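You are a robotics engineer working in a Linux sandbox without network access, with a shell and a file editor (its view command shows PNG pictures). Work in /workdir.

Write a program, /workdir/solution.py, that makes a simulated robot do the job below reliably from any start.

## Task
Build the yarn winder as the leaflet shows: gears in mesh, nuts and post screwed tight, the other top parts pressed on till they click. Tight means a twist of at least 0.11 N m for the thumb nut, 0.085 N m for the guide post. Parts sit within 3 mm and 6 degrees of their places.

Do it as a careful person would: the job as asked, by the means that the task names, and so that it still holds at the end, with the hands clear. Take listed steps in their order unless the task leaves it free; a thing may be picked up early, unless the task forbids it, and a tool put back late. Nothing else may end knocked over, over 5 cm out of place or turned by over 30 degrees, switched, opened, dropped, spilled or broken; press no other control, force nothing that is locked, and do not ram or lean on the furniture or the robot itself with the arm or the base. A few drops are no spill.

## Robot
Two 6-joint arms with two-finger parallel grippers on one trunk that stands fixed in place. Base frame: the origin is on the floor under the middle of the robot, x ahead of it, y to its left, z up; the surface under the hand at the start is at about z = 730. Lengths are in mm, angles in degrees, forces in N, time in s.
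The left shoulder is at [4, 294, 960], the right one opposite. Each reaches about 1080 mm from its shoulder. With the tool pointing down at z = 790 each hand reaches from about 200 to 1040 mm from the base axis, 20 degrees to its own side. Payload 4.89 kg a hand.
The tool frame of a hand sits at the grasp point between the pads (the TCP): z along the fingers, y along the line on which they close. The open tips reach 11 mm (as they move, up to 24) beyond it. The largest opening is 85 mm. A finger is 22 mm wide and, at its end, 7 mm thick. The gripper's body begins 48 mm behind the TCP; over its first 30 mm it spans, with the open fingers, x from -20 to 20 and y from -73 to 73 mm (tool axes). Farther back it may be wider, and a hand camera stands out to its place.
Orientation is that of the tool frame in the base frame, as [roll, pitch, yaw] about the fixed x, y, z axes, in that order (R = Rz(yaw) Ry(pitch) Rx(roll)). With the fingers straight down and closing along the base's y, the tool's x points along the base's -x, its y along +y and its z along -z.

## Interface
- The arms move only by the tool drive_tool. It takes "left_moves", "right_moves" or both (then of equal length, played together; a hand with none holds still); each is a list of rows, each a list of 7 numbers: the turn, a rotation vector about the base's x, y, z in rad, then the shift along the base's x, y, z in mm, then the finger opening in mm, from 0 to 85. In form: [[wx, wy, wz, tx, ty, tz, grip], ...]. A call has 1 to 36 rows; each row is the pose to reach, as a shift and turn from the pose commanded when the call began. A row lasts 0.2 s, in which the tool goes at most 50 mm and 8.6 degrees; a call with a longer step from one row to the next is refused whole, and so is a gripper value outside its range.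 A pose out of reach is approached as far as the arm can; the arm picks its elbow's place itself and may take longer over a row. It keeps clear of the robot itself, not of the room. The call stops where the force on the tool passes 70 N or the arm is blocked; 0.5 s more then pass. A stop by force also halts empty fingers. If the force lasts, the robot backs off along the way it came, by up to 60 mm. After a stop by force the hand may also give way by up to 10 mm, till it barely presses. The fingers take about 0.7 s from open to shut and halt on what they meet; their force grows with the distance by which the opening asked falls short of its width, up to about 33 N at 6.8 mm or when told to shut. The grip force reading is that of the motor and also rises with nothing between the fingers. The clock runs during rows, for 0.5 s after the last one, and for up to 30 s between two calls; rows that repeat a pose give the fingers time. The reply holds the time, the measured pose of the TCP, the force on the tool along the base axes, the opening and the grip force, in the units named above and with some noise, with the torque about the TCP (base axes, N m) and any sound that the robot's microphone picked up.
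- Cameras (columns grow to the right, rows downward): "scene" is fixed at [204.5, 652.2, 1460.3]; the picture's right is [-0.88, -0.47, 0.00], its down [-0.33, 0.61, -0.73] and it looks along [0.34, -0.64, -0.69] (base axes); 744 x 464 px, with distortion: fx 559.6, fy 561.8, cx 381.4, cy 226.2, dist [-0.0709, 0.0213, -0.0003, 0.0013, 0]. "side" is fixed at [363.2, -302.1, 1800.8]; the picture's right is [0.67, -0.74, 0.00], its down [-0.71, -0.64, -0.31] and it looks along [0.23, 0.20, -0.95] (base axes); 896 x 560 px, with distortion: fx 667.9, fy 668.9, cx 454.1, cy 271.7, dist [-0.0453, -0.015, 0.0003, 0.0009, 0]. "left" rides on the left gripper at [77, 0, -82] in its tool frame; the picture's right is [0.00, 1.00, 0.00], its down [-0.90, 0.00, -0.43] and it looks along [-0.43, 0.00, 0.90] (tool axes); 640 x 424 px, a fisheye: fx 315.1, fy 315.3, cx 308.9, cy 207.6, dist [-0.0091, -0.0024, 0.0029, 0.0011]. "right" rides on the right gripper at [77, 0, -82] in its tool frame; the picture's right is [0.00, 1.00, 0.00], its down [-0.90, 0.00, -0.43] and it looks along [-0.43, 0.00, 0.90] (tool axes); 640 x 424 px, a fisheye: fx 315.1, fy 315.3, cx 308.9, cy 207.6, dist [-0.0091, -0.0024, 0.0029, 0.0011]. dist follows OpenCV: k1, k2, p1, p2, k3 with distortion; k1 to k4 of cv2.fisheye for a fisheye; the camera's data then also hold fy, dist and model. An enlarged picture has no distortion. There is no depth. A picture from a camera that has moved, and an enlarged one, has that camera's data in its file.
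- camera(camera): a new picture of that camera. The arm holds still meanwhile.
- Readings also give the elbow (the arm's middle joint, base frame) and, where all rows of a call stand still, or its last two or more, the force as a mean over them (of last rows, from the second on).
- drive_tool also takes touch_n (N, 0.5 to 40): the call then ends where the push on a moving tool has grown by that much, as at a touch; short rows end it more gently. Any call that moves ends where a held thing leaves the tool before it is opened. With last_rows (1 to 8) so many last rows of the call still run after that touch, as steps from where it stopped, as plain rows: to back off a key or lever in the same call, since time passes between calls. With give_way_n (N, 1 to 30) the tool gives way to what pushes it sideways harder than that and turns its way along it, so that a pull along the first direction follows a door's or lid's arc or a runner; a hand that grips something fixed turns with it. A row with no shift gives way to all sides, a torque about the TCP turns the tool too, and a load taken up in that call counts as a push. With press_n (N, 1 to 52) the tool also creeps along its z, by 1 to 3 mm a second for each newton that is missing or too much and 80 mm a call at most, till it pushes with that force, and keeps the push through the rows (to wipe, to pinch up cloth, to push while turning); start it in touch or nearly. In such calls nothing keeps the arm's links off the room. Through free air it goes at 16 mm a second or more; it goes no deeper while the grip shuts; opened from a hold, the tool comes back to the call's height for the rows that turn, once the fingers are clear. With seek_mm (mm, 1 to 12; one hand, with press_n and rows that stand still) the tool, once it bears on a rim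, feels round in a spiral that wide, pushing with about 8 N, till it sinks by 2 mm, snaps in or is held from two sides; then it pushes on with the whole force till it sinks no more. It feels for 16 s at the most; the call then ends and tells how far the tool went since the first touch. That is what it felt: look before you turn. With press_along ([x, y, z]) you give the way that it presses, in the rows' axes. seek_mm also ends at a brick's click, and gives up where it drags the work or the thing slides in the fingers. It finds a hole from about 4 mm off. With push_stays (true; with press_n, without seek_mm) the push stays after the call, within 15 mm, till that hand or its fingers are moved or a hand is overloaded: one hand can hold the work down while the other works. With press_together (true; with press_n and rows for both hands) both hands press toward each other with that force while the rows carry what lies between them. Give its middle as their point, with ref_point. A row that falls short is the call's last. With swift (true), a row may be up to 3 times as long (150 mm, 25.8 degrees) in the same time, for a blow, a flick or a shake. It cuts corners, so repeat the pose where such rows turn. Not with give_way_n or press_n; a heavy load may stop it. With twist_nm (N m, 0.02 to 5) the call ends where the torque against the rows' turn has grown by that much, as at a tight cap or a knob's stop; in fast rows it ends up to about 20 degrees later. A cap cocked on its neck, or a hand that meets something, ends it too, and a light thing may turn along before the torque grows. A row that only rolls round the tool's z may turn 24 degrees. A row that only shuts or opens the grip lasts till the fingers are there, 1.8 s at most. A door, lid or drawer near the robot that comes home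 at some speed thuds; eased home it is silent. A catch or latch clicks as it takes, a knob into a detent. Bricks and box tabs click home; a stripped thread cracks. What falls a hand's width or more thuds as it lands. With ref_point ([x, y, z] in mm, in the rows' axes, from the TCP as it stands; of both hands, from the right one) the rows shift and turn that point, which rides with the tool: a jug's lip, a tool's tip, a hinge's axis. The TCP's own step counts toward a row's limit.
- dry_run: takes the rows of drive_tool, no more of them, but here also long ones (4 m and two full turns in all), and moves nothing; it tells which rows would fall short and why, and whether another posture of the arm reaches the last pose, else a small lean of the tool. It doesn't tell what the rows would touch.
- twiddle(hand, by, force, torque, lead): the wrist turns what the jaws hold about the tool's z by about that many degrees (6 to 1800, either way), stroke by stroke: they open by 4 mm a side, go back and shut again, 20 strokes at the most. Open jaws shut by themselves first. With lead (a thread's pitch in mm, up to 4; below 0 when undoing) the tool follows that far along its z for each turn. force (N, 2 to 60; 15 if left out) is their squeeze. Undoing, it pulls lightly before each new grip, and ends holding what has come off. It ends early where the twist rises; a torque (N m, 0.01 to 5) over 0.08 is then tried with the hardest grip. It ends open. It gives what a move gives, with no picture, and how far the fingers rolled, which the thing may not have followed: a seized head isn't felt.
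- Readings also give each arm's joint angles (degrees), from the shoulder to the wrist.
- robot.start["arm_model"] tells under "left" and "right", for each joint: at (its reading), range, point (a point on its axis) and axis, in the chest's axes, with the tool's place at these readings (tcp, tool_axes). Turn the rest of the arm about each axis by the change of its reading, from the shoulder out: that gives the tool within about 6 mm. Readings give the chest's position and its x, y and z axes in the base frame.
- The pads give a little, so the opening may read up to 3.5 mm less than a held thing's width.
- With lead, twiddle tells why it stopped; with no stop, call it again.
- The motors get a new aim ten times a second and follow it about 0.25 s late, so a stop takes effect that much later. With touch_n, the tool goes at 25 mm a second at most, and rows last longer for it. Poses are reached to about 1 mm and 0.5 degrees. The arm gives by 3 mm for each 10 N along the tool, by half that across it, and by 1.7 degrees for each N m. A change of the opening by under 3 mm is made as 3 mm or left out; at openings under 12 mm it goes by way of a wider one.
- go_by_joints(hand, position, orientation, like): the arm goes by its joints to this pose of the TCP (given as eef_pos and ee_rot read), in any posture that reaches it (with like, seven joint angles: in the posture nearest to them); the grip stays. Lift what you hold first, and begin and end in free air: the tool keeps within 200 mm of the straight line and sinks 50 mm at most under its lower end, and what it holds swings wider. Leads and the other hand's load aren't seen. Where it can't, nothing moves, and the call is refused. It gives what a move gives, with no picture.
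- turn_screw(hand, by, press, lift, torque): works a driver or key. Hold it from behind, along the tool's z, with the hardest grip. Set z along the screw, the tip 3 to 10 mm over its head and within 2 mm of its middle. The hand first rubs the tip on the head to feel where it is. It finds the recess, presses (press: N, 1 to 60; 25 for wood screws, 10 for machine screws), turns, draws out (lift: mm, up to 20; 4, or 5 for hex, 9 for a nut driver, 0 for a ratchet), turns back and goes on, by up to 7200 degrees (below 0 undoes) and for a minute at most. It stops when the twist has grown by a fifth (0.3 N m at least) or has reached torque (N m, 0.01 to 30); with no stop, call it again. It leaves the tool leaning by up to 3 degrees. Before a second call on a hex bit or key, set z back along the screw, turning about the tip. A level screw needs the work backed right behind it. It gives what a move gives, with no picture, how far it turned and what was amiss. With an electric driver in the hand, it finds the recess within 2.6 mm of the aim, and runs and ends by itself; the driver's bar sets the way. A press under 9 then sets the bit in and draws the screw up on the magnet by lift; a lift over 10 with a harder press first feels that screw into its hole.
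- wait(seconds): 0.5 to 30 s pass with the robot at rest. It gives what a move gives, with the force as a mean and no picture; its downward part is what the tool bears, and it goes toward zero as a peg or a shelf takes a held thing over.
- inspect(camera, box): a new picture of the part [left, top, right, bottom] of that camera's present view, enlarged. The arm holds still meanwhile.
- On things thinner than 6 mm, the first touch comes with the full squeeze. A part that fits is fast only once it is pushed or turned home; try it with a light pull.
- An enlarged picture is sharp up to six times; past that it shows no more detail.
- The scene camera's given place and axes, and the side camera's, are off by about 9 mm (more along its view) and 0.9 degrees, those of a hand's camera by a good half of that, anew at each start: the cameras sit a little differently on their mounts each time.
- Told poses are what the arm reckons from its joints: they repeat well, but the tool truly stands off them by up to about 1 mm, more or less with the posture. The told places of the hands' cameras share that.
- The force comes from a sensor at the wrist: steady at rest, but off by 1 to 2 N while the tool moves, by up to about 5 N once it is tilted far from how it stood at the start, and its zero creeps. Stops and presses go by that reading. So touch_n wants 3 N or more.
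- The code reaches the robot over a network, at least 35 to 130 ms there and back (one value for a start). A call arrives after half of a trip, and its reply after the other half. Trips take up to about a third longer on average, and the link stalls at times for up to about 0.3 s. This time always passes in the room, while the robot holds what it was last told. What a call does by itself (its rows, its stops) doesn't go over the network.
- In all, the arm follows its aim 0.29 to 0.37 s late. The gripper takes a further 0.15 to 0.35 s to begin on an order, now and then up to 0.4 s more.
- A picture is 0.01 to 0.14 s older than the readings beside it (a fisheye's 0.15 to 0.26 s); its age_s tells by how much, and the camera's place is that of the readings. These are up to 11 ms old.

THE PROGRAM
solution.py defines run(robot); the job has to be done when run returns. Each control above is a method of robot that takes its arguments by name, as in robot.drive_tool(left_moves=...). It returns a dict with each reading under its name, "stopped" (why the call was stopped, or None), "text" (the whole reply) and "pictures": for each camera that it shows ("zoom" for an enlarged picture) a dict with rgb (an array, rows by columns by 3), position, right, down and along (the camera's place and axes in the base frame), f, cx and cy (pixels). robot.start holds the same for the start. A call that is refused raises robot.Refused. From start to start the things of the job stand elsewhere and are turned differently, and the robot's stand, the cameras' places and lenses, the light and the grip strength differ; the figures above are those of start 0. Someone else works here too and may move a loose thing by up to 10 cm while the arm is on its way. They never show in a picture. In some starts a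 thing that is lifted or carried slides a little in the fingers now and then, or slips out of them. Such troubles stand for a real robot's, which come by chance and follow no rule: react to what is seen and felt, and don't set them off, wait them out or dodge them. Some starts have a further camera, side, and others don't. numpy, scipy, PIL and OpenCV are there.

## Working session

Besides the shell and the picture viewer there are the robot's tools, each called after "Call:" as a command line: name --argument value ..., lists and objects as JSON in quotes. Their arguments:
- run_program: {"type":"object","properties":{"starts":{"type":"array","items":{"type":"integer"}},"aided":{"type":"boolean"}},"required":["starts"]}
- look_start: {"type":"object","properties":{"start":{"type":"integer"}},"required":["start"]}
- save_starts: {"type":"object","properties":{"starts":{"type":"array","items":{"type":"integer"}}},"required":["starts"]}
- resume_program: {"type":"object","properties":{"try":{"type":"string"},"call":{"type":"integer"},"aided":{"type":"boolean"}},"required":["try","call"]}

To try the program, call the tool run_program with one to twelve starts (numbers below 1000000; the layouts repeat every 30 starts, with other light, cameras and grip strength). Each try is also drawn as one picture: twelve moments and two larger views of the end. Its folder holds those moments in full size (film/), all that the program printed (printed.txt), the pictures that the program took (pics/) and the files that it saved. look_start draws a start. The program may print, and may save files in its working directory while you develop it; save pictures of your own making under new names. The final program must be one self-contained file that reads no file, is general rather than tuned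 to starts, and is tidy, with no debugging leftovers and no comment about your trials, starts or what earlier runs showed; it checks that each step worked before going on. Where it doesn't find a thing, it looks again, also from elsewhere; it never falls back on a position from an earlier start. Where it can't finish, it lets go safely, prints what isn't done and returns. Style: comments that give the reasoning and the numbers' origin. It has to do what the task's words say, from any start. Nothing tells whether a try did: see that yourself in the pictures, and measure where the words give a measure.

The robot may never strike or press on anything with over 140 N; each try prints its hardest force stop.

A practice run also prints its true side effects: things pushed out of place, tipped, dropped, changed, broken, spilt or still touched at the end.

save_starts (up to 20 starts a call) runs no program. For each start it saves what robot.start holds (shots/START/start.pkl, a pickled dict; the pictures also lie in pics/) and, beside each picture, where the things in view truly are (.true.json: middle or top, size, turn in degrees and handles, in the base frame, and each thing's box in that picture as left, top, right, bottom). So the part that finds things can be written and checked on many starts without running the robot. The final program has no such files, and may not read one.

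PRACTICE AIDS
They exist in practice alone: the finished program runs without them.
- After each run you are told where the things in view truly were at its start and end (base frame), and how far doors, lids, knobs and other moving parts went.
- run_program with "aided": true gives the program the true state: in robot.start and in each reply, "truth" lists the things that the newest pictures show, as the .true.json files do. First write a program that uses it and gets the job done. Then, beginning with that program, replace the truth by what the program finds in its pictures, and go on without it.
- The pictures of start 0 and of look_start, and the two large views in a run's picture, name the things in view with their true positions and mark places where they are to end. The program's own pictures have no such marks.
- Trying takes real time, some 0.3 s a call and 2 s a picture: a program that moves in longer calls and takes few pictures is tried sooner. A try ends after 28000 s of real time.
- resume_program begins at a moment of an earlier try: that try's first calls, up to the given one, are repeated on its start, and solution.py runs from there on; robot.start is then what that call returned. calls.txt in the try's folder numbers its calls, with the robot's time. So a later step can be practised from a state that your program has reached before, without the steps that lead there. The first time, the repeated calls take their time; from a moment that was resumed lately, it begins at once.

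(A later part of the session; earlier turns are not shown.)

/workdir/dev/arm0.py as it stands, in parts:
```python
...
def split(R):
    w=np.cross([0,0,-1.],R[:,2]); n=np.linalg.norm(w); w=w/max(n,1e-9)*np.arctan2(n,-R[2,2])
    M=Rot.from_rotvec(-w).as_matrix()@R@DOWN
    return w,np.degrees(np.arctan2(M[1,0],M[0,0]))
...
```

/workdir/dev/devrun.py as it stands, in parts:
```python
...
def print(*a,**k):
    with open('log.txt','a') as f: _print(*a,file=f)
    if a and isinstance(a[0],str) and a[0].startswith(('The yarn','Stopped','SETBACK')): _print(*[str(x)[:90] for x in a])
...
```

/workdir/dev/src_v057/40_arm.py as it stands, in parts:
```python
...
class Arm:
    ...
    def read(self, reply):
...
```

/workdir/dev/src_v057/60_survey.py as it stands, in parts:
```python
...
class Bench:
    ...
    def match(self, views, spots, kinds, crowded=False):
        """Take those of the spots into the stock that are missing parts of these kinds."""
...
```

View /tmp/s1.png

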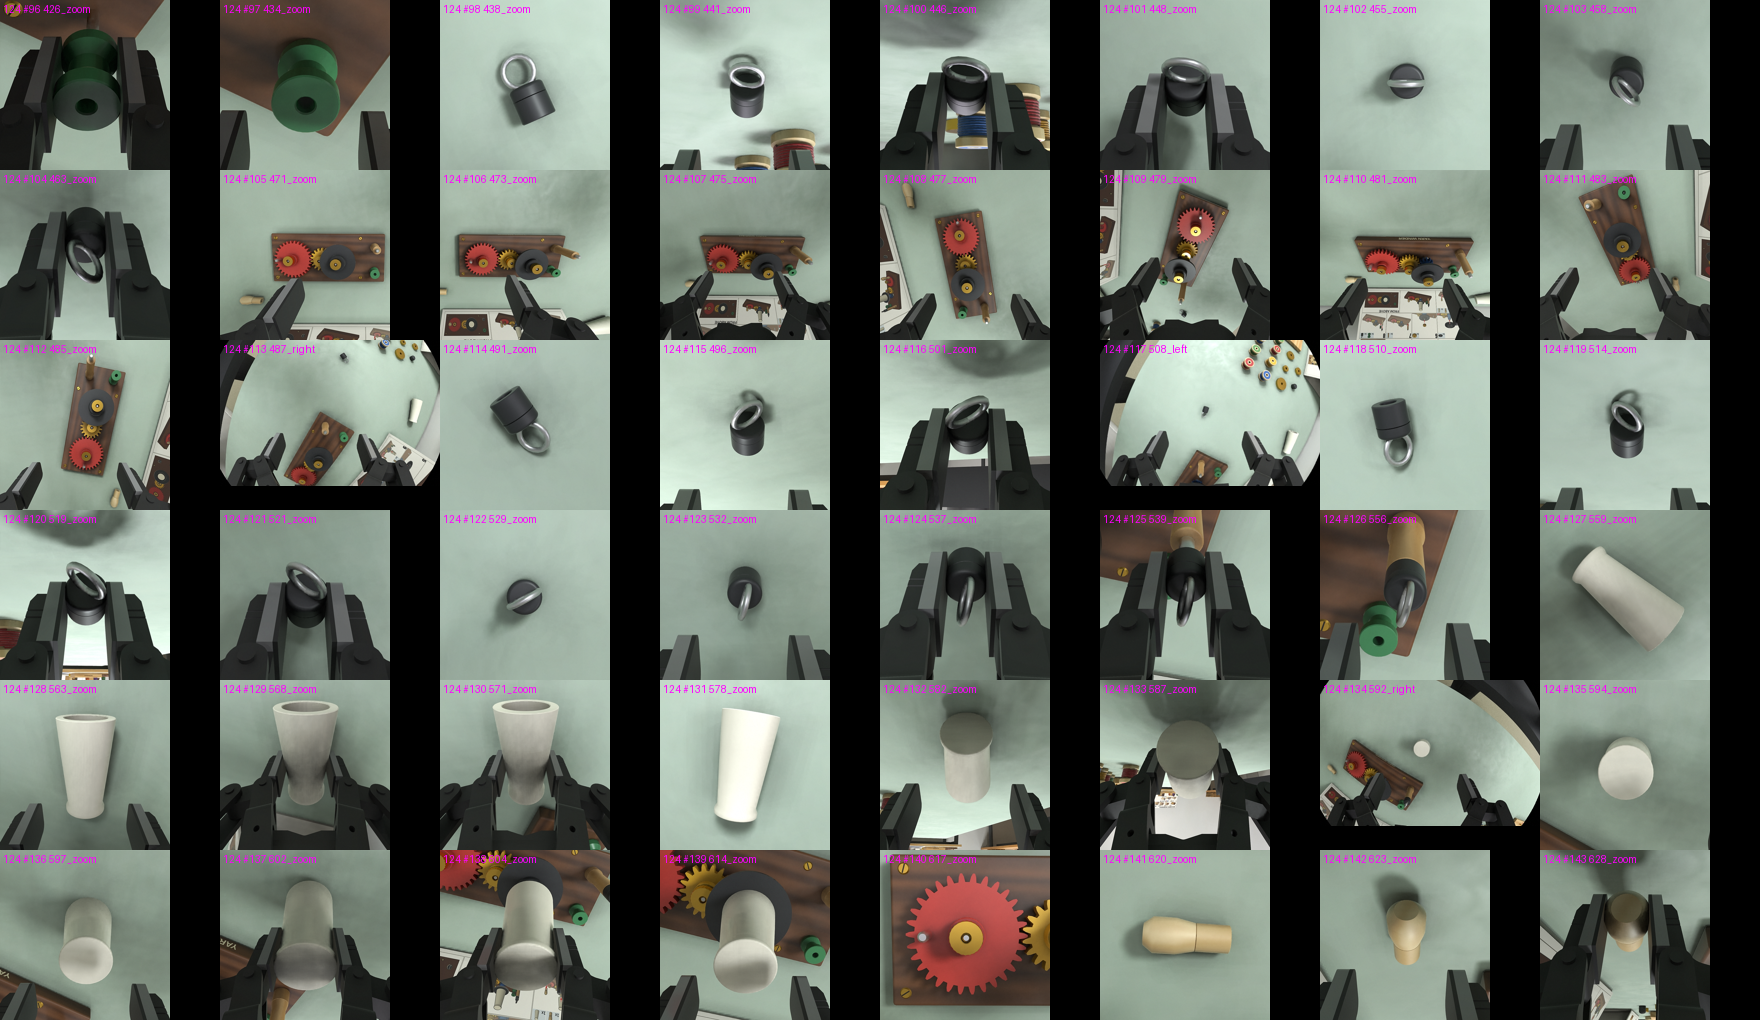

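View /tmp/s2.png

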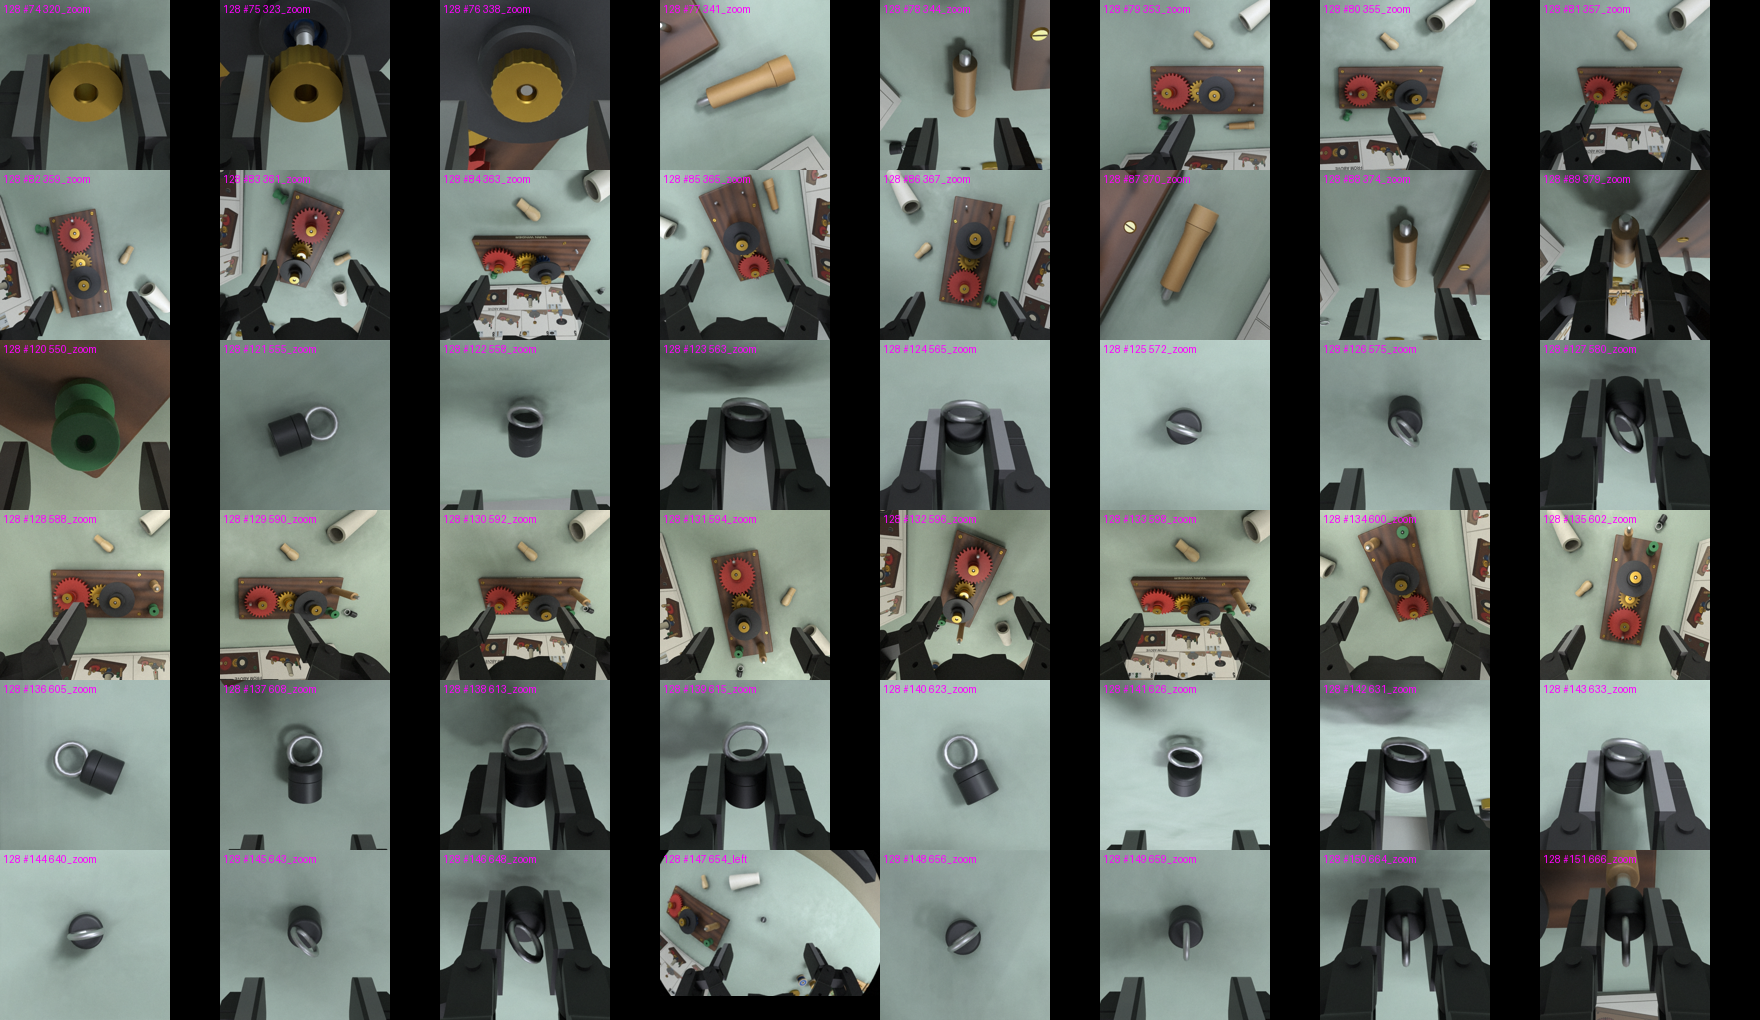

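View /tmp/s3.png

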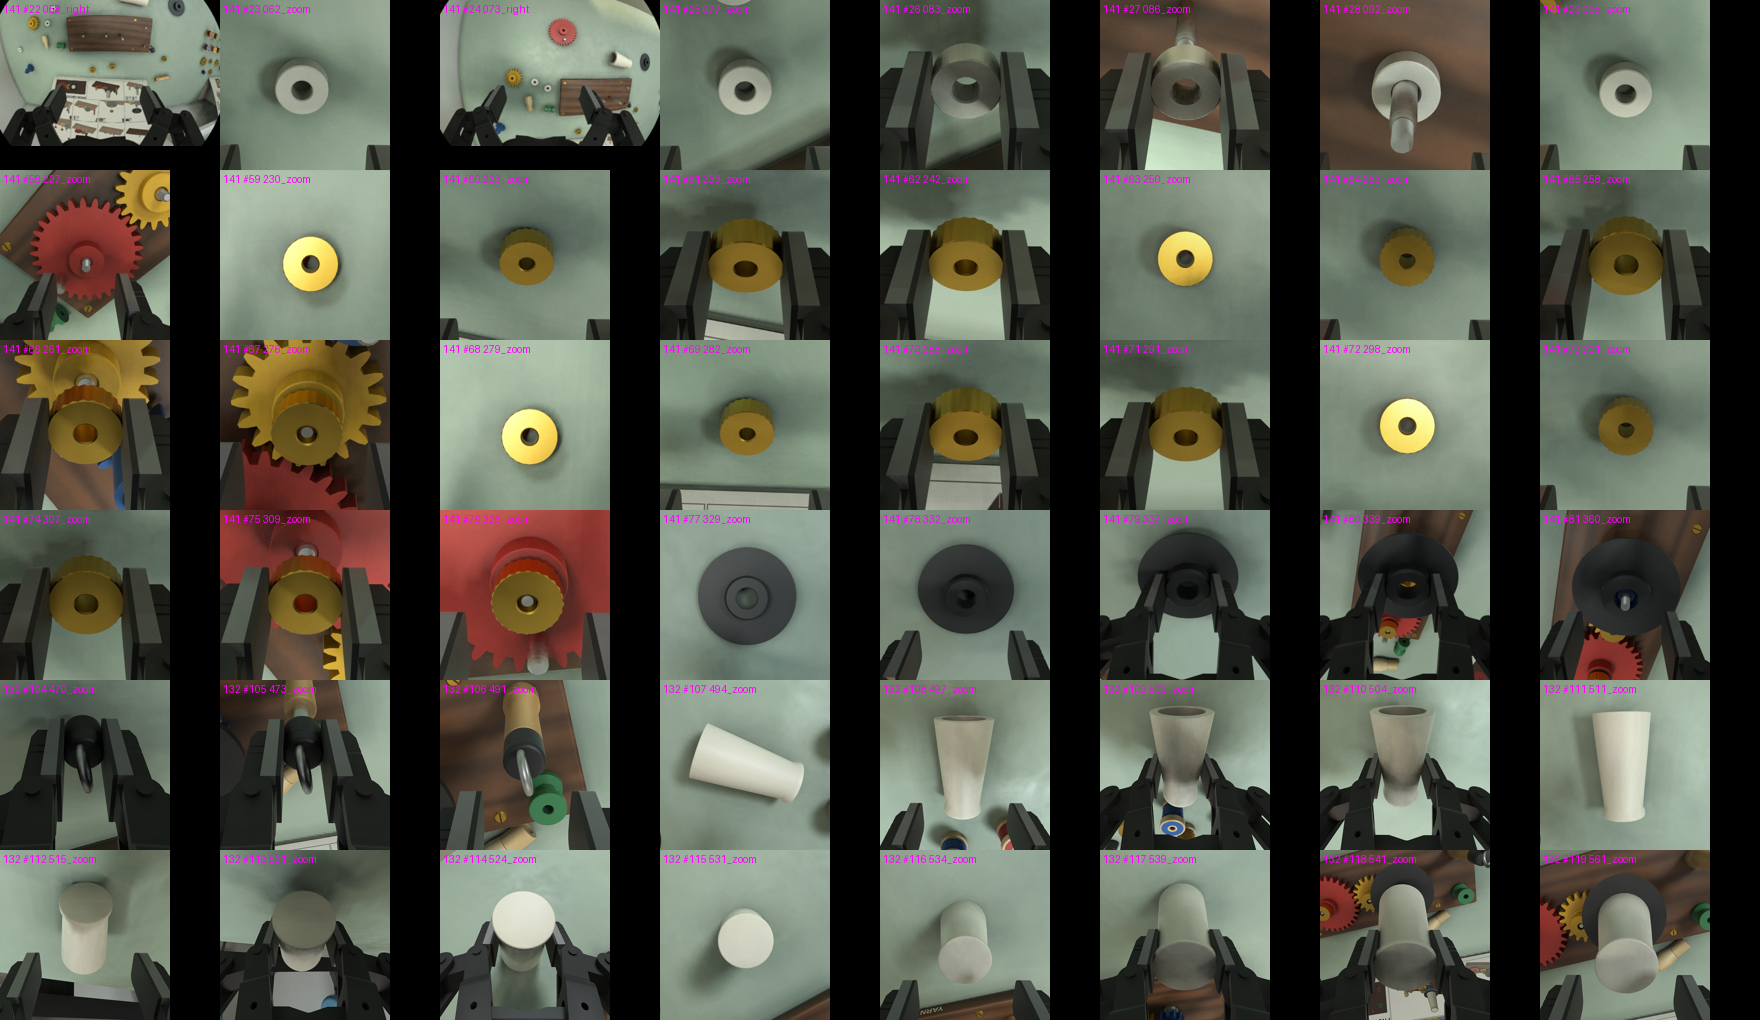

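```bash
cd /workdir && python3 - <<'E'
import glob,re,collections
st=collections.defaultdict(lambda:[0,0,[]])
for f in sorted(glob.glob('runs/0[1-4]*_start*/log.txt')):
    if f[5:8] in('020','021','039'): continue
    L=open(f).read().splitlines()
    for i,l in enumerate(L):
        m=re.match(r'plan mount \w+ \((\d+)',l)
        if m and i+1<len(L) and 'guide eye' in L[i+1]:
            a=abs((int(m.group(1))-90+90)%180-90)
            out='?'
            g=None
            for k in L[i+1:i+25]:
                if k.startswith('grip') and g is None: g=k.split()[1:4]
                if k.startswith('put on'): out='ok';break
                if 'SETBACK' in k: out=k;break
                if k.startswith('plan'): out='replan';break
            st[a][0]+=1
            if out not in('ok','replan'): st[a][1]+=1; st[a][2].append((f[5:17],g,out[-40:]))
            else: st[a].append(g)
for a in sorted(st): print(a,st[a][:3], [x[0] for x in st[a][3:] if x])
E
grep -n "EYE = \|EYE_" -A6 dev/src/20_shapes.py | head -60; sed -n '/^346 /,/^353 /p' runs/057_start128/calls.txt; sed -n '/^62 /,/^74 /p' runs/057_start141/calls.txt
```

```text
0 [3, 0, []] ['18.0', '18.0', '18.0']
15 [14, 0, []] ['17.6', '17.6', '17.5', '17.7', '17.7', '17.7', '17.7', '17.7', '17.8', '17.6', '17.7', '17.7', '17.6']
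30 [17, 0, []] ['18.0', '18.1', '17.9', '18.0', '18.0', '17.8', '18.1', '17.9', '18.0', '17.9', '18.1', '18.0', '18.0', '18.0', '18.0', '18.0', '18.0']
45 [23, 2, [('028_start47/', ['17.5', '18', '25.0'], 'e commanded pose is now the measured one'), ('035_start66/', ['17.6', '18', '31.8'], 'e commanded pose is now the measured one')]] ['17.6', '17.7', '17.5', '17.6', '17.6', '17.6', '17.6', '17.6', '17.5', '17.6', '17.6', '17.7', '17.6', '17.6', '17.7', '17.5', '17.6', '17.6', '17.6', '17.7', '17.6']
186:EYE = Kind("guide eye", Eye([(8.5, 0), (9, 0.5), (9, 16.5), (7.5, 18), (0, 18), (0, 35)],
187-                            [(9, 0.5), (8.7, 17.0)], 25.5, 8, 1.5),
188-           BLACK, (18, 4), 6.8, (98, 8.4))       # gripped low, or the pads pinch the wider ring
189-HANDLE = Kind("crank handle", Turned([(8.5, 0), (9, 0.5), (9, 21.5), (11.6, 34), (11.6, 48), (7, 54)],
190-                                     [(9, 0.5), (9, 21.5), (7, 54)]),
191-              (0.12, 0.2, -0.15), (23.2, 29), 39, (85.6, 11.0))
192-CONE = Kind("winding cone", Turned([(24.5, 0), (25, 1), (17.7, 83), (19.6, 86), (19.6, 88.5), (18.3, 90)],
346 1071.0 s inspect
347 1072.5 s drive_tool
348 1074.6 s drive_tool
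349 1076.0 s drive_tool
350 1077.1 s drive_tool
351 1077.2 s inspect
352 1081.8 s drive_tool
353 1081.9 s inspect
62 112.5 s inspect
63 113.9 s drive_tool
64 116.0 s drive_tool
65 117.9 s drive_tool
66 119.0 s drive_tool
67 119.1 s inspect
68 122.5 s drive_tool
69 122.5 s inspect
70 123.9 s drive_tool
71 127.7 s drive_tool
72 129.2 s drive_tool
73 130.5 s drive_tool
74 130.6 s inspect
```

```bash
cd /workdir && for r in 028_start47 035_start66; do echo == $r; grep -n -B7 "SETBACK" runs/$r/log.txt | cut -c1-170 | grep -v "same "; done; python3 - <<'E'
import glob,re,collections
tot=collections.Counter(); sl=collections.Counter(); per={}
for f in sorted(glob.glob('runs/0[2-4]*_start*/log.txt')):
    if f[5:8] not in('022','028','035','037','041','030'): continue
    L=open(f).read().splitlines(); cur=None; n=[]
    for i,l in enumerate(L):
        m=re.match(r'plan (\w+) ',l)
        if m and i+1<len(L) and L[i+1].startswith('locate'):
            cur=(m.group(1),re.match(r'locate (.*?) (left|right)',L[i+1]).group(1))
        if l.startswith('grip') and cur: tot[cur]+=1
        if 'SETBACK' in l and ('left the' in l or 'slipped' in l or 'measured one' in l) and cur: sl[cur]+=1; n.append(cur[1])
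    if n: per[f[5:17]]=n
for k in sorted(tot): print(k,tot[k],sl[k])
print(per)
E
```

```text
== 028_start47
40-put on spacer on the tall axle right [ 0.27 -0.2   5.82] None [0.5, 0.0, 0.7]
41-== checkpoint put call 90 cpu 17
42-seen spacer on the tall axle [-0.15  0.08  0.29] -0.0 0.88 T:[ 0.7 -1.7 -1.7] tilt 0/0 yaw -108.0/0
43-== checkpoint spacer on the tall axle call 93 cpu 17
44-locate small gear right [794.7 -91.6 756.4] 0.59 T:[ 0.3 -1.4 -1.4] tilt 0/0 yaw -103.0/-13
45-plan mount right (30, 0, 0, False, False) 38 [669.  15. 761.]
46-locate small gear right [799.8 -70.7 747.9] 0.0 T:[-17.8  65.7   7.1] tilt 0/107 yaw -104.0/-100
47:SETBACK the small gear isn't where it was
--
64-plan shift right (60, 38, 0, False, False) 40 [ 466. -327.  731.]
65-locate middle gear right [ 680.9 -491.4  742.4] 0.67 T:[ 0.1 -0.6 -1.4] tilt 0/0 yaw 40.0/-0
66-grip 25.8 26 34.1 [-0.2 -0.1  0.3] [0.2, -0.3, 3.6]
69-hold middle gear 0.46 [-2.36  0.86  3.32] [-0.2 -0.   0.2] 25.8 T:[-0.3 -1.2 -1. ] tilt 2/0 yaw 39.0/-1 dbg 14
70-   [ 132 stopped stopped in row 5 (right hand): the held thing left the tool; the commanded pose is now the measured one [379.4, 399.3, 1080.1] [537.1, -372.3, 790.7] 
71:SETBACK the hand was stopped on its way: stopped in row 5 (right hand): the held thing left the tool; the commanded pose is now the measured one
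72:SETBACK the middle gear slipped from the fingers
--
252-press 20 [704.7 103.  805.1] None [-4.6, -3.1, 19.6]
253-press 27 [704.7 103.  805.1] None [-6.3, -4.3, 26.9]
254-press 34 [704.7 103.1 805.1] None [-8.4, -5.9, 34.1]
255-press 40 [704.6 103.2 805.1] None [-9.6, -6.8, 39.8]
256-SHORT 390 right 11 0.1 from [705. 103. 805.] at [705. 103. 805.] to [705. 103. 816.] lean [ 0. -0.  0.] yaw 30 [29.8, 56.6, 0.0, 55.5, 112.5, 90.0, -0.3] [365.0, -238
257-SHORT 391 right 10 0.1 from [705. 103. 805.] at [704. 102. 809.] to [704. 102. 818.] lean [-0. -0.  0.] yaw 30 [29.8, 56.3, 0.0, 55.3, 111.5, 90.2, -0.2] [362.9, -238
258-seen tension spool on the rear pin [ 0.05  0.03 -0.3 ] 0.0 0.75 T:[ 0.6 -0.9 29.9] tilt 180/0 yaw 104.0/-165
259:SETBACK the tension spool doesn't take hold on its pin
--
306-== checkpoint tension spool on the rear pin call 459 cpu 49
307-locate guide eye left [678.1 142.8 737.8] 0.53 T:[0.4 0.1 0.2] tilt 98/98 yaw 51.0/125
308-plan shift left (8, -104, 5, True, False) 49 [491.  62. 740.]
309-locate guide eye left [678.4 143.  737.8] 0.5 T:[ 0.1 -0.1  0.2] tilt 98/98 yaw 51.0/-132
310-plan shift left (8, -104, 5, True, False) 49 [497.  58. 740.]
311-locate guide eye left [678.4 143.1 737.9] 0.49 T:[ 0.1 -0.1  0.2] tilt 98/98 yaw 51.0/-132
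312-grip 27.0 35.0 0.6 [-0.5  0.  -0.1] [1.5, 0.6, 2.7]
313:SETBACK the guide eye isn't what the jaws shut on
314-perched guide eye 56 8 0.36 [ 11.9 188.4 -11.3] T:[ 0.7  0.8 -0.1] tilt 98/88 yaw 66.0/-99
315-looked for guide eye [] [[681.0, 142.0, 740.0]]
316:SETBACK the guide eye can't be taken where it lies
--
341-locate guide eye left [504.7  72.3 746.9] 0.52 T:[ 0.3 -0.3  0.6] tilt 0/0 yaw 22.0/22
342-grip 17.5 18 25.0 [ 0.4 -0.4  0.1] [0.7, 0.9, 0.3]
345-hold guide eye 0.56 [-0.02  0.06  0.16] [-0.  -0.4 -0.9] 17.5 T:[ 0.5 -0.2  0.4] tilt 1/0 yaw 22.0/-157 dbg 62
346-   [ 557 heard thud ]
347-   [ 557 stopped stopped in row 9 (left hand): the held thing left the tool; the commanded pose is now the measured one [588.1, 91.2, 881.6] [379.7, -399.7, 1079.4] ]
348:SETBACK the hand was stopped on its way: stopped in row 9 (left hand): the held thing left the tool; the commanded pose is now the measured one
349:SETBACK the guide eye slipped from the fingers
== 035_start66
115-plan mount left (345, 0, 0, False, False) 38 [ 620. -204.  782.]
116-locate thumb nut left [637.2 226.8 735.5] 0.59 T:[ 0.8 -0.8  0.5] tilt 0/0 yaw -175.0/0
117-grip 24.0 24 31.9 [-0.   0.3 -0.1] [0.3, 0.5, 0.2]
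120-hold thumb nut 0.65 [0.52 0.18 0.1 ] [ 0.   0.2 -0. ] 24.0 T:[ 1.3 -0.2  1.4] tilt 0/0 yaw -175.0/1 dbg 24
121-   [ 199 stopped stopped in row 4 (left hand): the held thing left the tool; the commanded pose is now the measured one [636.8, 203.2, 890.8] [380.0, -399.9, 1079.7] 
122:SETBACK the hand was stopped on its way: stopped in row 4 (left hand): the held thing left the tool; the commanded pose is now the measured one
123:SETBACK the thumb nut slipped from the fingers
--
207-plan shift left (0, -90, 0, False, False) 32 [415.  23. 741.]
208-locate guide post left [850.  236.9 739.1] 0.59 T:[1.  0.1 0.9] tilt 92/92 yaw -10.0/-113
209-grip 17.6 18.0 26.3 [-0.4  0.9 -0.6] [0.0, -0.1, 0.4]
212-hold guide post 0.57 [0.6  0.29 0.21] [-0.   0.8 -0. ] 17.6 T:[0.9 0.4 1.5] tilt 92/93 yaw -7.0/-114 dbg 38
213-   [ 335 stopped stopped in row 12 (left hand): the held thing left the tool; the commanded pose is now the measured one [457.5, 13.4, 774.8] [379.7, -399.7, 1080.1] 
214:SETBACK the hand was stopped on its way: stopped in row 12 (left hand): the held thing left the tool; the commanded pose is now the measured one
215:SETBACK the guide post slipped from the fingers
--
271-press 20 [654.4   2.3 804.1] None [-4.6, -2.4, 20.0]
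272-press 27 [654.5   2.3 804. ] None [-6.2, -2.9, 26.1]
273-press 34 [654.6   2.4 804. ] None [-8.6, -4.1, 34.5]
274-press 40 [654.6   2.4 804. ] None [-9.5, -5.2, 38.5]
275-SHORT 427 right 11 0.1 from [655.   2. 804.] at [655.   2. 804.] to [655.   2. 815.] lean [-0.  0.  0.] yaw 31 [24.8, 43.9, 0.0, 80.4, 124.0, 90.0, -5.9] [324.1, -290
276-SHORT 428 right 4 0.0 from [655.   2. 804.] at [655.   2. 804.] to [655.   2. 808.] lean [-0.  0.  0.] yaw 31 [24.8, 43.8, 0.0, 80.4, 124.0, 90.0, -5.8] [324.0, -290.
277-seen tension spool on the rear pin [-0.04  0.14  0.12] -0.0 0.19 T:[ 0.5 -0.2  0.7] tilt 180/0 yaw 105.0/-165
278:SETBACK the tension spool doesn't take hold on its pin
--
340-locate guide eye right [453.4  14.2 746.7] 0.51 T:[ 0.6 -0.2  0.8] tilt 0/0 yaw 40.0/40
341-grip 17.6 18 31.8 [ 0.2 -0.   0.5] [-0.2, 0.5, -0.6]
344-hold guide eye 0.6 [-0.02 -0.07  0.1 ] [ 0.  -0.2  0.1] 17.6 T:[ 0.6 -0.3  1.6] tilt 0/1 yaw 40.0/-140 dbg 60
345-   [ 539 heard thud ]
346-   [ 539 stopped stopped in row 9 (right hand): the held thing left the tool; the commanded pose is now the measured one [379.7, 399.7, 1079.6] [561.3, 4.8, 880.7] ]
347:SETBACK the hand was stopped on its way: stopped in row 9 (right hand): the held thing left the tool; the commanded pose is now the measured one
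348:SETBACK the guide eye slipped from the fingers
--
357-hold guide eye 0.51 [0.01 0.06 0.09] [ 27.5  19.3 -12.2] 17.9 T:[1.2 0.9 2.9] tilt 88/118 yaw 113.0/179 dbg 62
360-hold guide eye 0.73 [ 1.59  0.12 -0.88] [ 9.7 11.8 -8.1] 17.9 T:[2.7 0.8 2. ] tilt 74/107 yaw 144.0/179 dbg 63
361-set down [-0.1 -0.1 13.8] True [1.0, 0.4, 1.9]
362-locate guide eye right [446.  -44.3 737.6] 0.09 T:[ 0.4 23.   0.5] tilt 95/98 yaw -58.0/-114
363:SETBACK the guide eye isn't where it was
('lay', 'tension spool') 33 0
('lay', 'thumb nut') 2 0
('mount', 'crank handle') 51 0
('mount', 'guide eye') 54 4
('mount', 'guide post') 54 0
('mount', 'large gear') 56 2
('mount', 'middle gear') 58 6
('mount', 'platter') 58 6
('mount', 'small gear') 57 2
('mount', 'spacer') 180 4
('mount', 'tension spool') 85 0
('mount', 'thumb nut') 169 7
('mount', 'winding cone') 55 4
('shift', 'crank handle') 28 2
('shift', 'guide eye') 29 2
('shift', 'guide post') 20 2
('shift', 'large gear') 4 0
('shift', 'middle gear') 25 4
('shift', 'small gear') 3 0
('shift', 'spacer') 32 0
('shift', 'tension spool') 17 0
('shift', 'thumb nut') 1 0
('shift', 'winding cone') 15 0
('stand', 'crank handle') 60 0
('stand', 'guide eye') 55 2
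('stand', 'guide post') 56 4
('stand', 'tension spool') 99 0
('stand', 'thumb nut') 3 2
('stand', 'winding cone') 55 0
{'022_start32/': ['guide eye', 'guide eye'], '028_start43/': ['guide post', 'guide post'], '028_start47/': ['middle gear', 'middle gear', 'guide eye', 'guide eye'], '028_start78/': ['winding cone', 'winding cone'], '035_start61/': ['thumb nut', 'thumb nut'], '035_start63/': ['spacer', 'spacer', 'middle gear', 'middle gear'], '035_start66/': ['thumb nut', 'thumb nut', 'guide post', 'guide post', 'guide eye', 'guide eye'], '037_start51/': ['small gear', 'small gear'], '037_start55/': ['thumb nut', 'thumb nut', 'thumb nut', 'thumb nut', 'crank handle', 'crank handle'], '037_start58/': ['middle gear', 'middle gear'], '037_start80/': ['thumb nut'], '041_start100': ['guide post', 'guide post'], '041_start103': ['middle gear', 'middle gear'], '041_start104': ['middle gear', 'middle gear', 'platter', 'platter', 'winding cone', 'winding cone'], '041_start105': ['spacer', 'spacer', 'platter'], '041_start106': ['large gear', 'large gear', 'platter', 'platter', 'platter'], '041_start107': ['guide eye', 'guide eye']}
```

```bash
cd /workdir && cmp solution.py dev/final_057.py && cat dev/src/00_doc.py && sed -n '421,$p' dev/src/80_build.py | grep -v '# dev$'
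```

```text
"""Builds the yarn winder as its leaflet shows.

1. Survey. Each hand's camera is calibrated on the four screws of the winder's base, which also
   gives the base's pose as that arm reckons it. Pictures from above then yield the table's edges,
   the leaflet's stand, the kit's parts and whatever else is in the way.
2. The leaflet's steps, in its order. A part is measured from close by, stood up on the table if it
   lies, gripped from above, measured again in the fingers and lowered onto its pin. It is then
   screwed till the wrist feels the twist, or pressed till it clicks, and a picture shows that it
   is down.
3. Setbacks. A part that has slipped or been moved is looked for again: nearby, all over the table
   and on the winder. If a step keeps failing, the hands let go and what isn't done is printed.

Only the shapes of the kit and of the robot are built in; every place comes from the pictures.
"""

    def set_down(self, arm, goal):
        """Put the held part on the table in this pose."""
        thing = arm.held
        self.go(arm, (goal + 20 * Z) @ arm.hold.inv())
        self.check_hold(arm)
        tool = goal @ arm.hold.inv()
        arm.move(tool + 14 * Z, settle=0)
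        arm.move(tool + -10 * Z, step=3, touch_n=3.5)
        thing.pose, thing.perched = goal, goal is thing.pose and thing.perched
        self.release(arm)

    def release(self, arm):
        """Open the hand and draw it back along its fingers."""
        arm.held = None
        arm.jaws(arm.width + 14)
        arm.move(arm.tool + -BACK * arm.tool.axis)

    # -- Putting together -----------------------------------------------------------------------
    def put_on(self, arm, step, goal):
        """Bring the held part over its pin and lower it as far as it goes under a light push."""
        above = goal + (step.length + 8) * Z
        self.go(arm, above @ arm.hold.inv())
        for attempt in range(3):
            if not self.check_hold(arm):
                raise Setback(f"the {step.kind.name} sits askew in the fingers")
            arm.sounds.clear()
            arm.move(above @ arm.hold.inv())
            if self.lower(arm, step, goal, 3 + 2 * attempt):
                return
            arm.move(arm.tool + (step.length + 8 - arm.height_over(goal)) * Z, touch_n=25)
            arm.move(above @ arm.hold.inv())
        raise Setback(f"the {step.kind.name} doesn't go onto its pin")

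    def lower(self, arm, step, goal, seek):
        """Lower the held part along its pin, feeling for the way where it sticks; gives whether it is down."""
        arm.move(arm.tool + (step.short - 3 - arm.height_over(goal)) * Z, step=4, touch_n=6)
        for attempt in range(3):
            left = arm.height_over(goal)
            if left < step.rest + SEATED or attempt == 2 or arm.emptied:
                break
            if isinstance(step.kind.shape, Gear) and left < 12:
                # It stands tooth on tooth: rocked by a third of a tooth each way, it drops in.
                angles = step.kind.period / 3 * np.sin(np.linspace(0, 2 * np.pi, 25))
                arm.drive([arm.tool.turned(turn(Z, a), goal.p) for a in angles], press_n=5, press_along=[0, 0, -1])
            else:
                arm.drive([arm.tool] * 2, press_n=8, press_along=[0, 0, -1], seek_mm=seek)
        return left < step.rest + SEATED and not arm.emptied

    def centre(self, arm, step, goal, left):
        """Stand the open hand upright round a part that is on its pin, `left` over its seat."""
        width, height = step.kind.grip
        if arm.asked < width + 6:
            arm.jaws(width + 10)
        arm.move(Pose(goal @ ((left + height + fingertip(width)) * Z), upright(arm.tool.R)), touch_n=8)
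        arm.hold = arm.tool.inv() @ (goal + left * Z)

    def screw(self, arm, step, goal):
        """Turn the part down till it is tight; gives whether it is. The hand ends open."""
        left = arm.height_over(goal)
        if angle_between(arm.tool.axis, -Z) > 1.5 or np.linalg.norm((arm.tool.p - goal.p)[:2]) > 1.2:
            self.centre(arm, step, goal, left)
        # From the first touch the twist rises by a hundredth of a N m for each degree, so a part
        # that only just has its twist would be loose after a nudge: it gets 2.2 times as much.
        twist, tight = 2.2 * step.torque, False
        for _ in range(8):
            reply = arm.read(arm.call("twiddle", hand=arm.name, by=1800, lead=PITCH, torque=twist))
            arm.asked = arm.opening
            # A pad that catches can feign the twist once; a part that is home gives it again.
            before, tight = tight, "torque asked" in (reply["stopped"] or "")
            if before and tight:
                return True
            if reply["stopped"] and not tight:
                twist = max(0.85 * twist, 1.4 * step.torque)        # the pads can't hold that much
            left = max(0.0, left - PITCH * abs(reply["fingers rolled"]) / 360)
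            self.centre(arm, step, goal, left)
        return False

    def press(self, arm, forces):
        """Press down with these forces in turn until the part clicks; gives whether it has."""
        for force in forces:
            if "snap" not in arm.sounds:
                arm.drive([arm.tool] * 8, press_n=force, press_along=[0, 0, -1])
        for _ in range(3):
            if arm.force[2] > 4:
                arm.move(arm.tool + 0.3 * (arm.force[2] - 2) * Z)       # ease off: the arm gives 3 mm per 10 N
        return "snap" in arm.sounds

    def push(self, arm, step, goal):
        """Press on the part's top with the fingertips, which can't slip as the pads do."""
        kind, start = step.kind, arm.tool
        arm.jaws(max(0, 2 * kind.shape.radii[-1] - 14))         # the 7 mm tips end at its rim
        top = Pose(goal @ ((kind.height + fingertip(arm.asked)) * Z), upright(arm.tool.R))
        arm.move(top + 12 * Z)
        arm.move(top + -2 * Z, step=3, touch_n=5)
        clicked = self.press(arm, (20, 27, 34, 40))             # push fits take 30 N at the most
        arm.move(start)
        arm.jaws(kind.grip[0] + 10)
        return clicked

    def seen_height(self, arm, step, goal):
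        """How far over its seat the picture shows a part on its pin; None if it isn't clear."""
        kind = step.kind
        view = arm.look(goal @ kind.shape.middle, max(kind.radius, kind.height / 2) + 16)
        pose, support = fit_mounted(view, kind, goal, min(step.length, 16), self.bench.fixed())
        return pose.p[2] - goal.p[2] if support > 0.25 else None

    def let_go(self, arm, step, goal):
        """Open the hand and lift it off the part on its pin."""
        arm.held = None
        arm.jaws(step.kind.grip[0] + 10)
        arm.move(Pose([*arm.tool.p[:2], goal.p[2] + max(step.kind.height, step.length) + 42], arm.tool.R))

    def fasten(self, arm, step, goal):
        """Screw or press the part home, let go of it, and see that it is down."""
        thing, kind = arm.held, step.kind
        # The pads begin to slip along a part at 16 to 20 N, and that would twist the eye out of line.
        forces = (13,) if kind is EYE else (14, 19)
        for _ in range(3):
            fast = self.screw(arm, step, goal) if step.torque else not step.click or self.press(arm, forces)
            if kind is HANDLE:
                goal = self.wind_back(arm, goal)
            self.let_go(arm, step, goal)
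            if step.click and not fast:
                fast = self.push(arm, step, goal)
            if kind is HANDLE:
                goal = self.seen_crank(arm, goal)
            left = self.seen_height(arm, step, goal)
            # The task allows 3 mm, which along the crank's circle are 5.6 degrees.
            astray = np.linalg.norm((goal.p - arm.base @ PINS[step.pin])[:2])
            down = (left is None or left < 3) and astray < 2
            if not (fast and down):
                self.centre(arm, step, goal, max(step.short, step.rest if left is None else left))
                if not arm.shut_on(kind.grip[0]):
                    self.let_go(arm, step, goal)
                    self.lose(thing, "isn't on its pin")
                arm.held = thing
                if not down:
                    self.lower(arm, step, goal, 2)
                    continue
                self.pull(arm, step)
                self.let_go(arm, step, goal)
            thing.pose, thing.mounted = goal, True
            return
        self.let_go(arm, step, goal)
        thing.pose, thing.mounted = goal, True
        raise Failure(f"the {kind.name} is on its pin, but doesn't go home")

    def pull(self, arm, step):
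        """Try with a light pull a part that is down but hasn't been felt to take hold."""
        thing = arm.held
        if arm.move(arm.tool + (step.length + 8) * Z, step=1.5, touch_n=6):
            return
        if thing.kind.even:
            # Its ends look alike, but the catch is in one of them: it was on its head.
            thing.pose, arm.hold, thing.tried = flipped(thing.kind, thing.pose), flipped(thing.kind, arm.hold), True
        raise Setback(f"the {thing.kind.name} doesn't take hold on its pin")

    def follow_crank(self, step):
        """The handle's step with the crank pin where it is now: work on the axles turns the gears."""
        gear = next(thing for thing in self.bench.things if thing.kind is LARGE)
        arm = self.viewpoint(gear.middle + 36 * Z, 180)
        view = arm.look(gear.middle, 62)
        gear.pose = Pose(gear.pose.p, fit_mounted(view, LARGE, find_crank(view, gear.pose, 3), 1, [])[0].R)
        step = copy.copy(step)
        step.place = PINS["right axle"] * [1, 1, 0] + arm.base.R.T @ gear.pose.R @ CRANK + step.place[2] * Z
        return step

    def wind_back(self, arm, goal):
        """With the handle on its pin, turn the crank outward again; gives the handle's new goal."""
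        axle, start = arm.base @ PINS["right axle"], arm.tool
        crank = (start @ arm.hold.p - axle) * [1, 1, 0]
        angle = wrap(heading(arm.base @ PINS["crank pin"] - axle) - heading(crank))
        if abs(angle) > 1.5:
            angles = np.r_[np.linspace(0, angle, 3 + int(abs(angle) / 6))[1:], angle]
            arm.drive([start + (turn(Z, a) @ crank - crank) for a in angles], touch_n=10)
        return goal + (arm.tool @ arm.hold.p - goal.p) * [1, 1, 0]

    def seen_crank(self, arm, goal):
        """The handle's goal as the large gear's teeth show it; the arm gives, and so reckons it 2 mm off."""
        axle = arm.base @ (PINS["right axle"] * [1, 1, 0] + 10 * Z)
        gear = Pose(axle, turn(Z, heading(goal.p - axle)))
        view = arm.look(axle + 10 * Z, 62)
        gear = fit_mounted(view, LARGE, gear, 1, Thing(HANDLE, goal).blocks())[0]
        return goal + (axle + gear.R @ CRANK - goal.p) * [1, 1, 0]

    def screw_in_place(self, thing, step):
        """Tighten a part that has dropped onto its thread, which doesn't let it be lifted off again."""
        thing.pose = self.bench.base @ Pose(step.place + step.rest * Z)
        plan = self.plan_mount(thing, step)
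        if plan is None:
            self.lose(thing, "can't be taken where it lies")
        _, arm, grasp, goal = plan
        arm.jaws(grasp.opening)
        self.go(arm, grasp.hover)
        self.centre(arm, step, goal, step.rest)
        arm.held = thing
        self.fasten(arm, step, goal)

    def mount(self, step):
        """Carry out one step of the leaflet."""
        if step.pin == "crank pin":
            step = self.follow_crank(step)
        if not self.bench.loose(step.kind):
            self.look_for(step.kind, self.bench.base.p)
        if not self.bench.loose(step.kind):
            raise Setback(f"no {step.kind.name} is to be seen")
        thing = min(self.bench.loose(step.kind), key=lambda thing: np.linalg.norm(thing.middle - self.bench.base.p))
        offset = thing.middle - self.bench.base @ (step.place + step.kind.shape.middle)
        if np.linalg.norm(offset[:2]) < 3:
            # It has dropped onto its own pin.
            if step.torque:
                return self.screw_in_place(thing, step)
            if not step.click and offset[2] < 4:
                thing.mounted = True
                return
        for _ in range(5):
            purpose, arm, grasp, goal = self.approach(thing, step)
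            self.pick_up(arm, thing, grasp)
            if purpose == "mount":
                self.put_on(arm, step, goal)
                return self.fasten(arm, step, goal)
            self.set_down(arm, goal)
        raise Setback(f"the {step.kind.name} doesn't stay standing")

    # -- Setbacks -------------------------------------------------------------------------------
    def free_hands(self):
        """Put back what a hand still holds where it was taken from."""
        for arm in self.arms:
            if arm.held:
                arm.jaws(arm.asked)
                self.check_hold(arm)
                self.set_down(arm, arm.held.pose)

    def persist(self, action, *arguments):
        """Do something; after a setback free the hands, find what is lost and try again."""
        for attempt in range(ATTEMPTS):
            self.setbacks = attempt
            try:
                self.free_hands()
                while self.lost:
                    thing = self.lost.pop()
                    self.look_for(thing.kind, thing.middle)
                return action(*arguments)
            except (Setback, *UNREADABLE) as setback:
                reason = str(setback)
        raise Failure(reason)

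    def withdraw(self):
        """Leave the hands empty and well clear of the winder."""
        with contextlib.suppress(Setback, *UNREADABLE):
            self.free_hands()
        for arm in self.arms:
            with contextlib.suppress(Setback):
                if arm.held:
                    # With no way back to its place, the part is lowered till something bears it.
                    arm.move(Pose([*arm.tool.p[:2], arm.table], arm.tool.R), step=4, touch_n=4)
                    self.release(arm)
                if self.bench:
                    self.park(arm)


def run(robot):
    builder, left = Builder(robot), list(STEPS)
    try:
        builder.persist(builder.survey)
        while left:
            builder.persist(builder.mount, left[0])
            left.pop(0)
        print("The yarn winder is built.")
    except Failure as failure:
        print(f"Stopped because {failure}. Not done: {', '.join(step.name for step in left)}.")
    finally:
        builder.withdraw()
```

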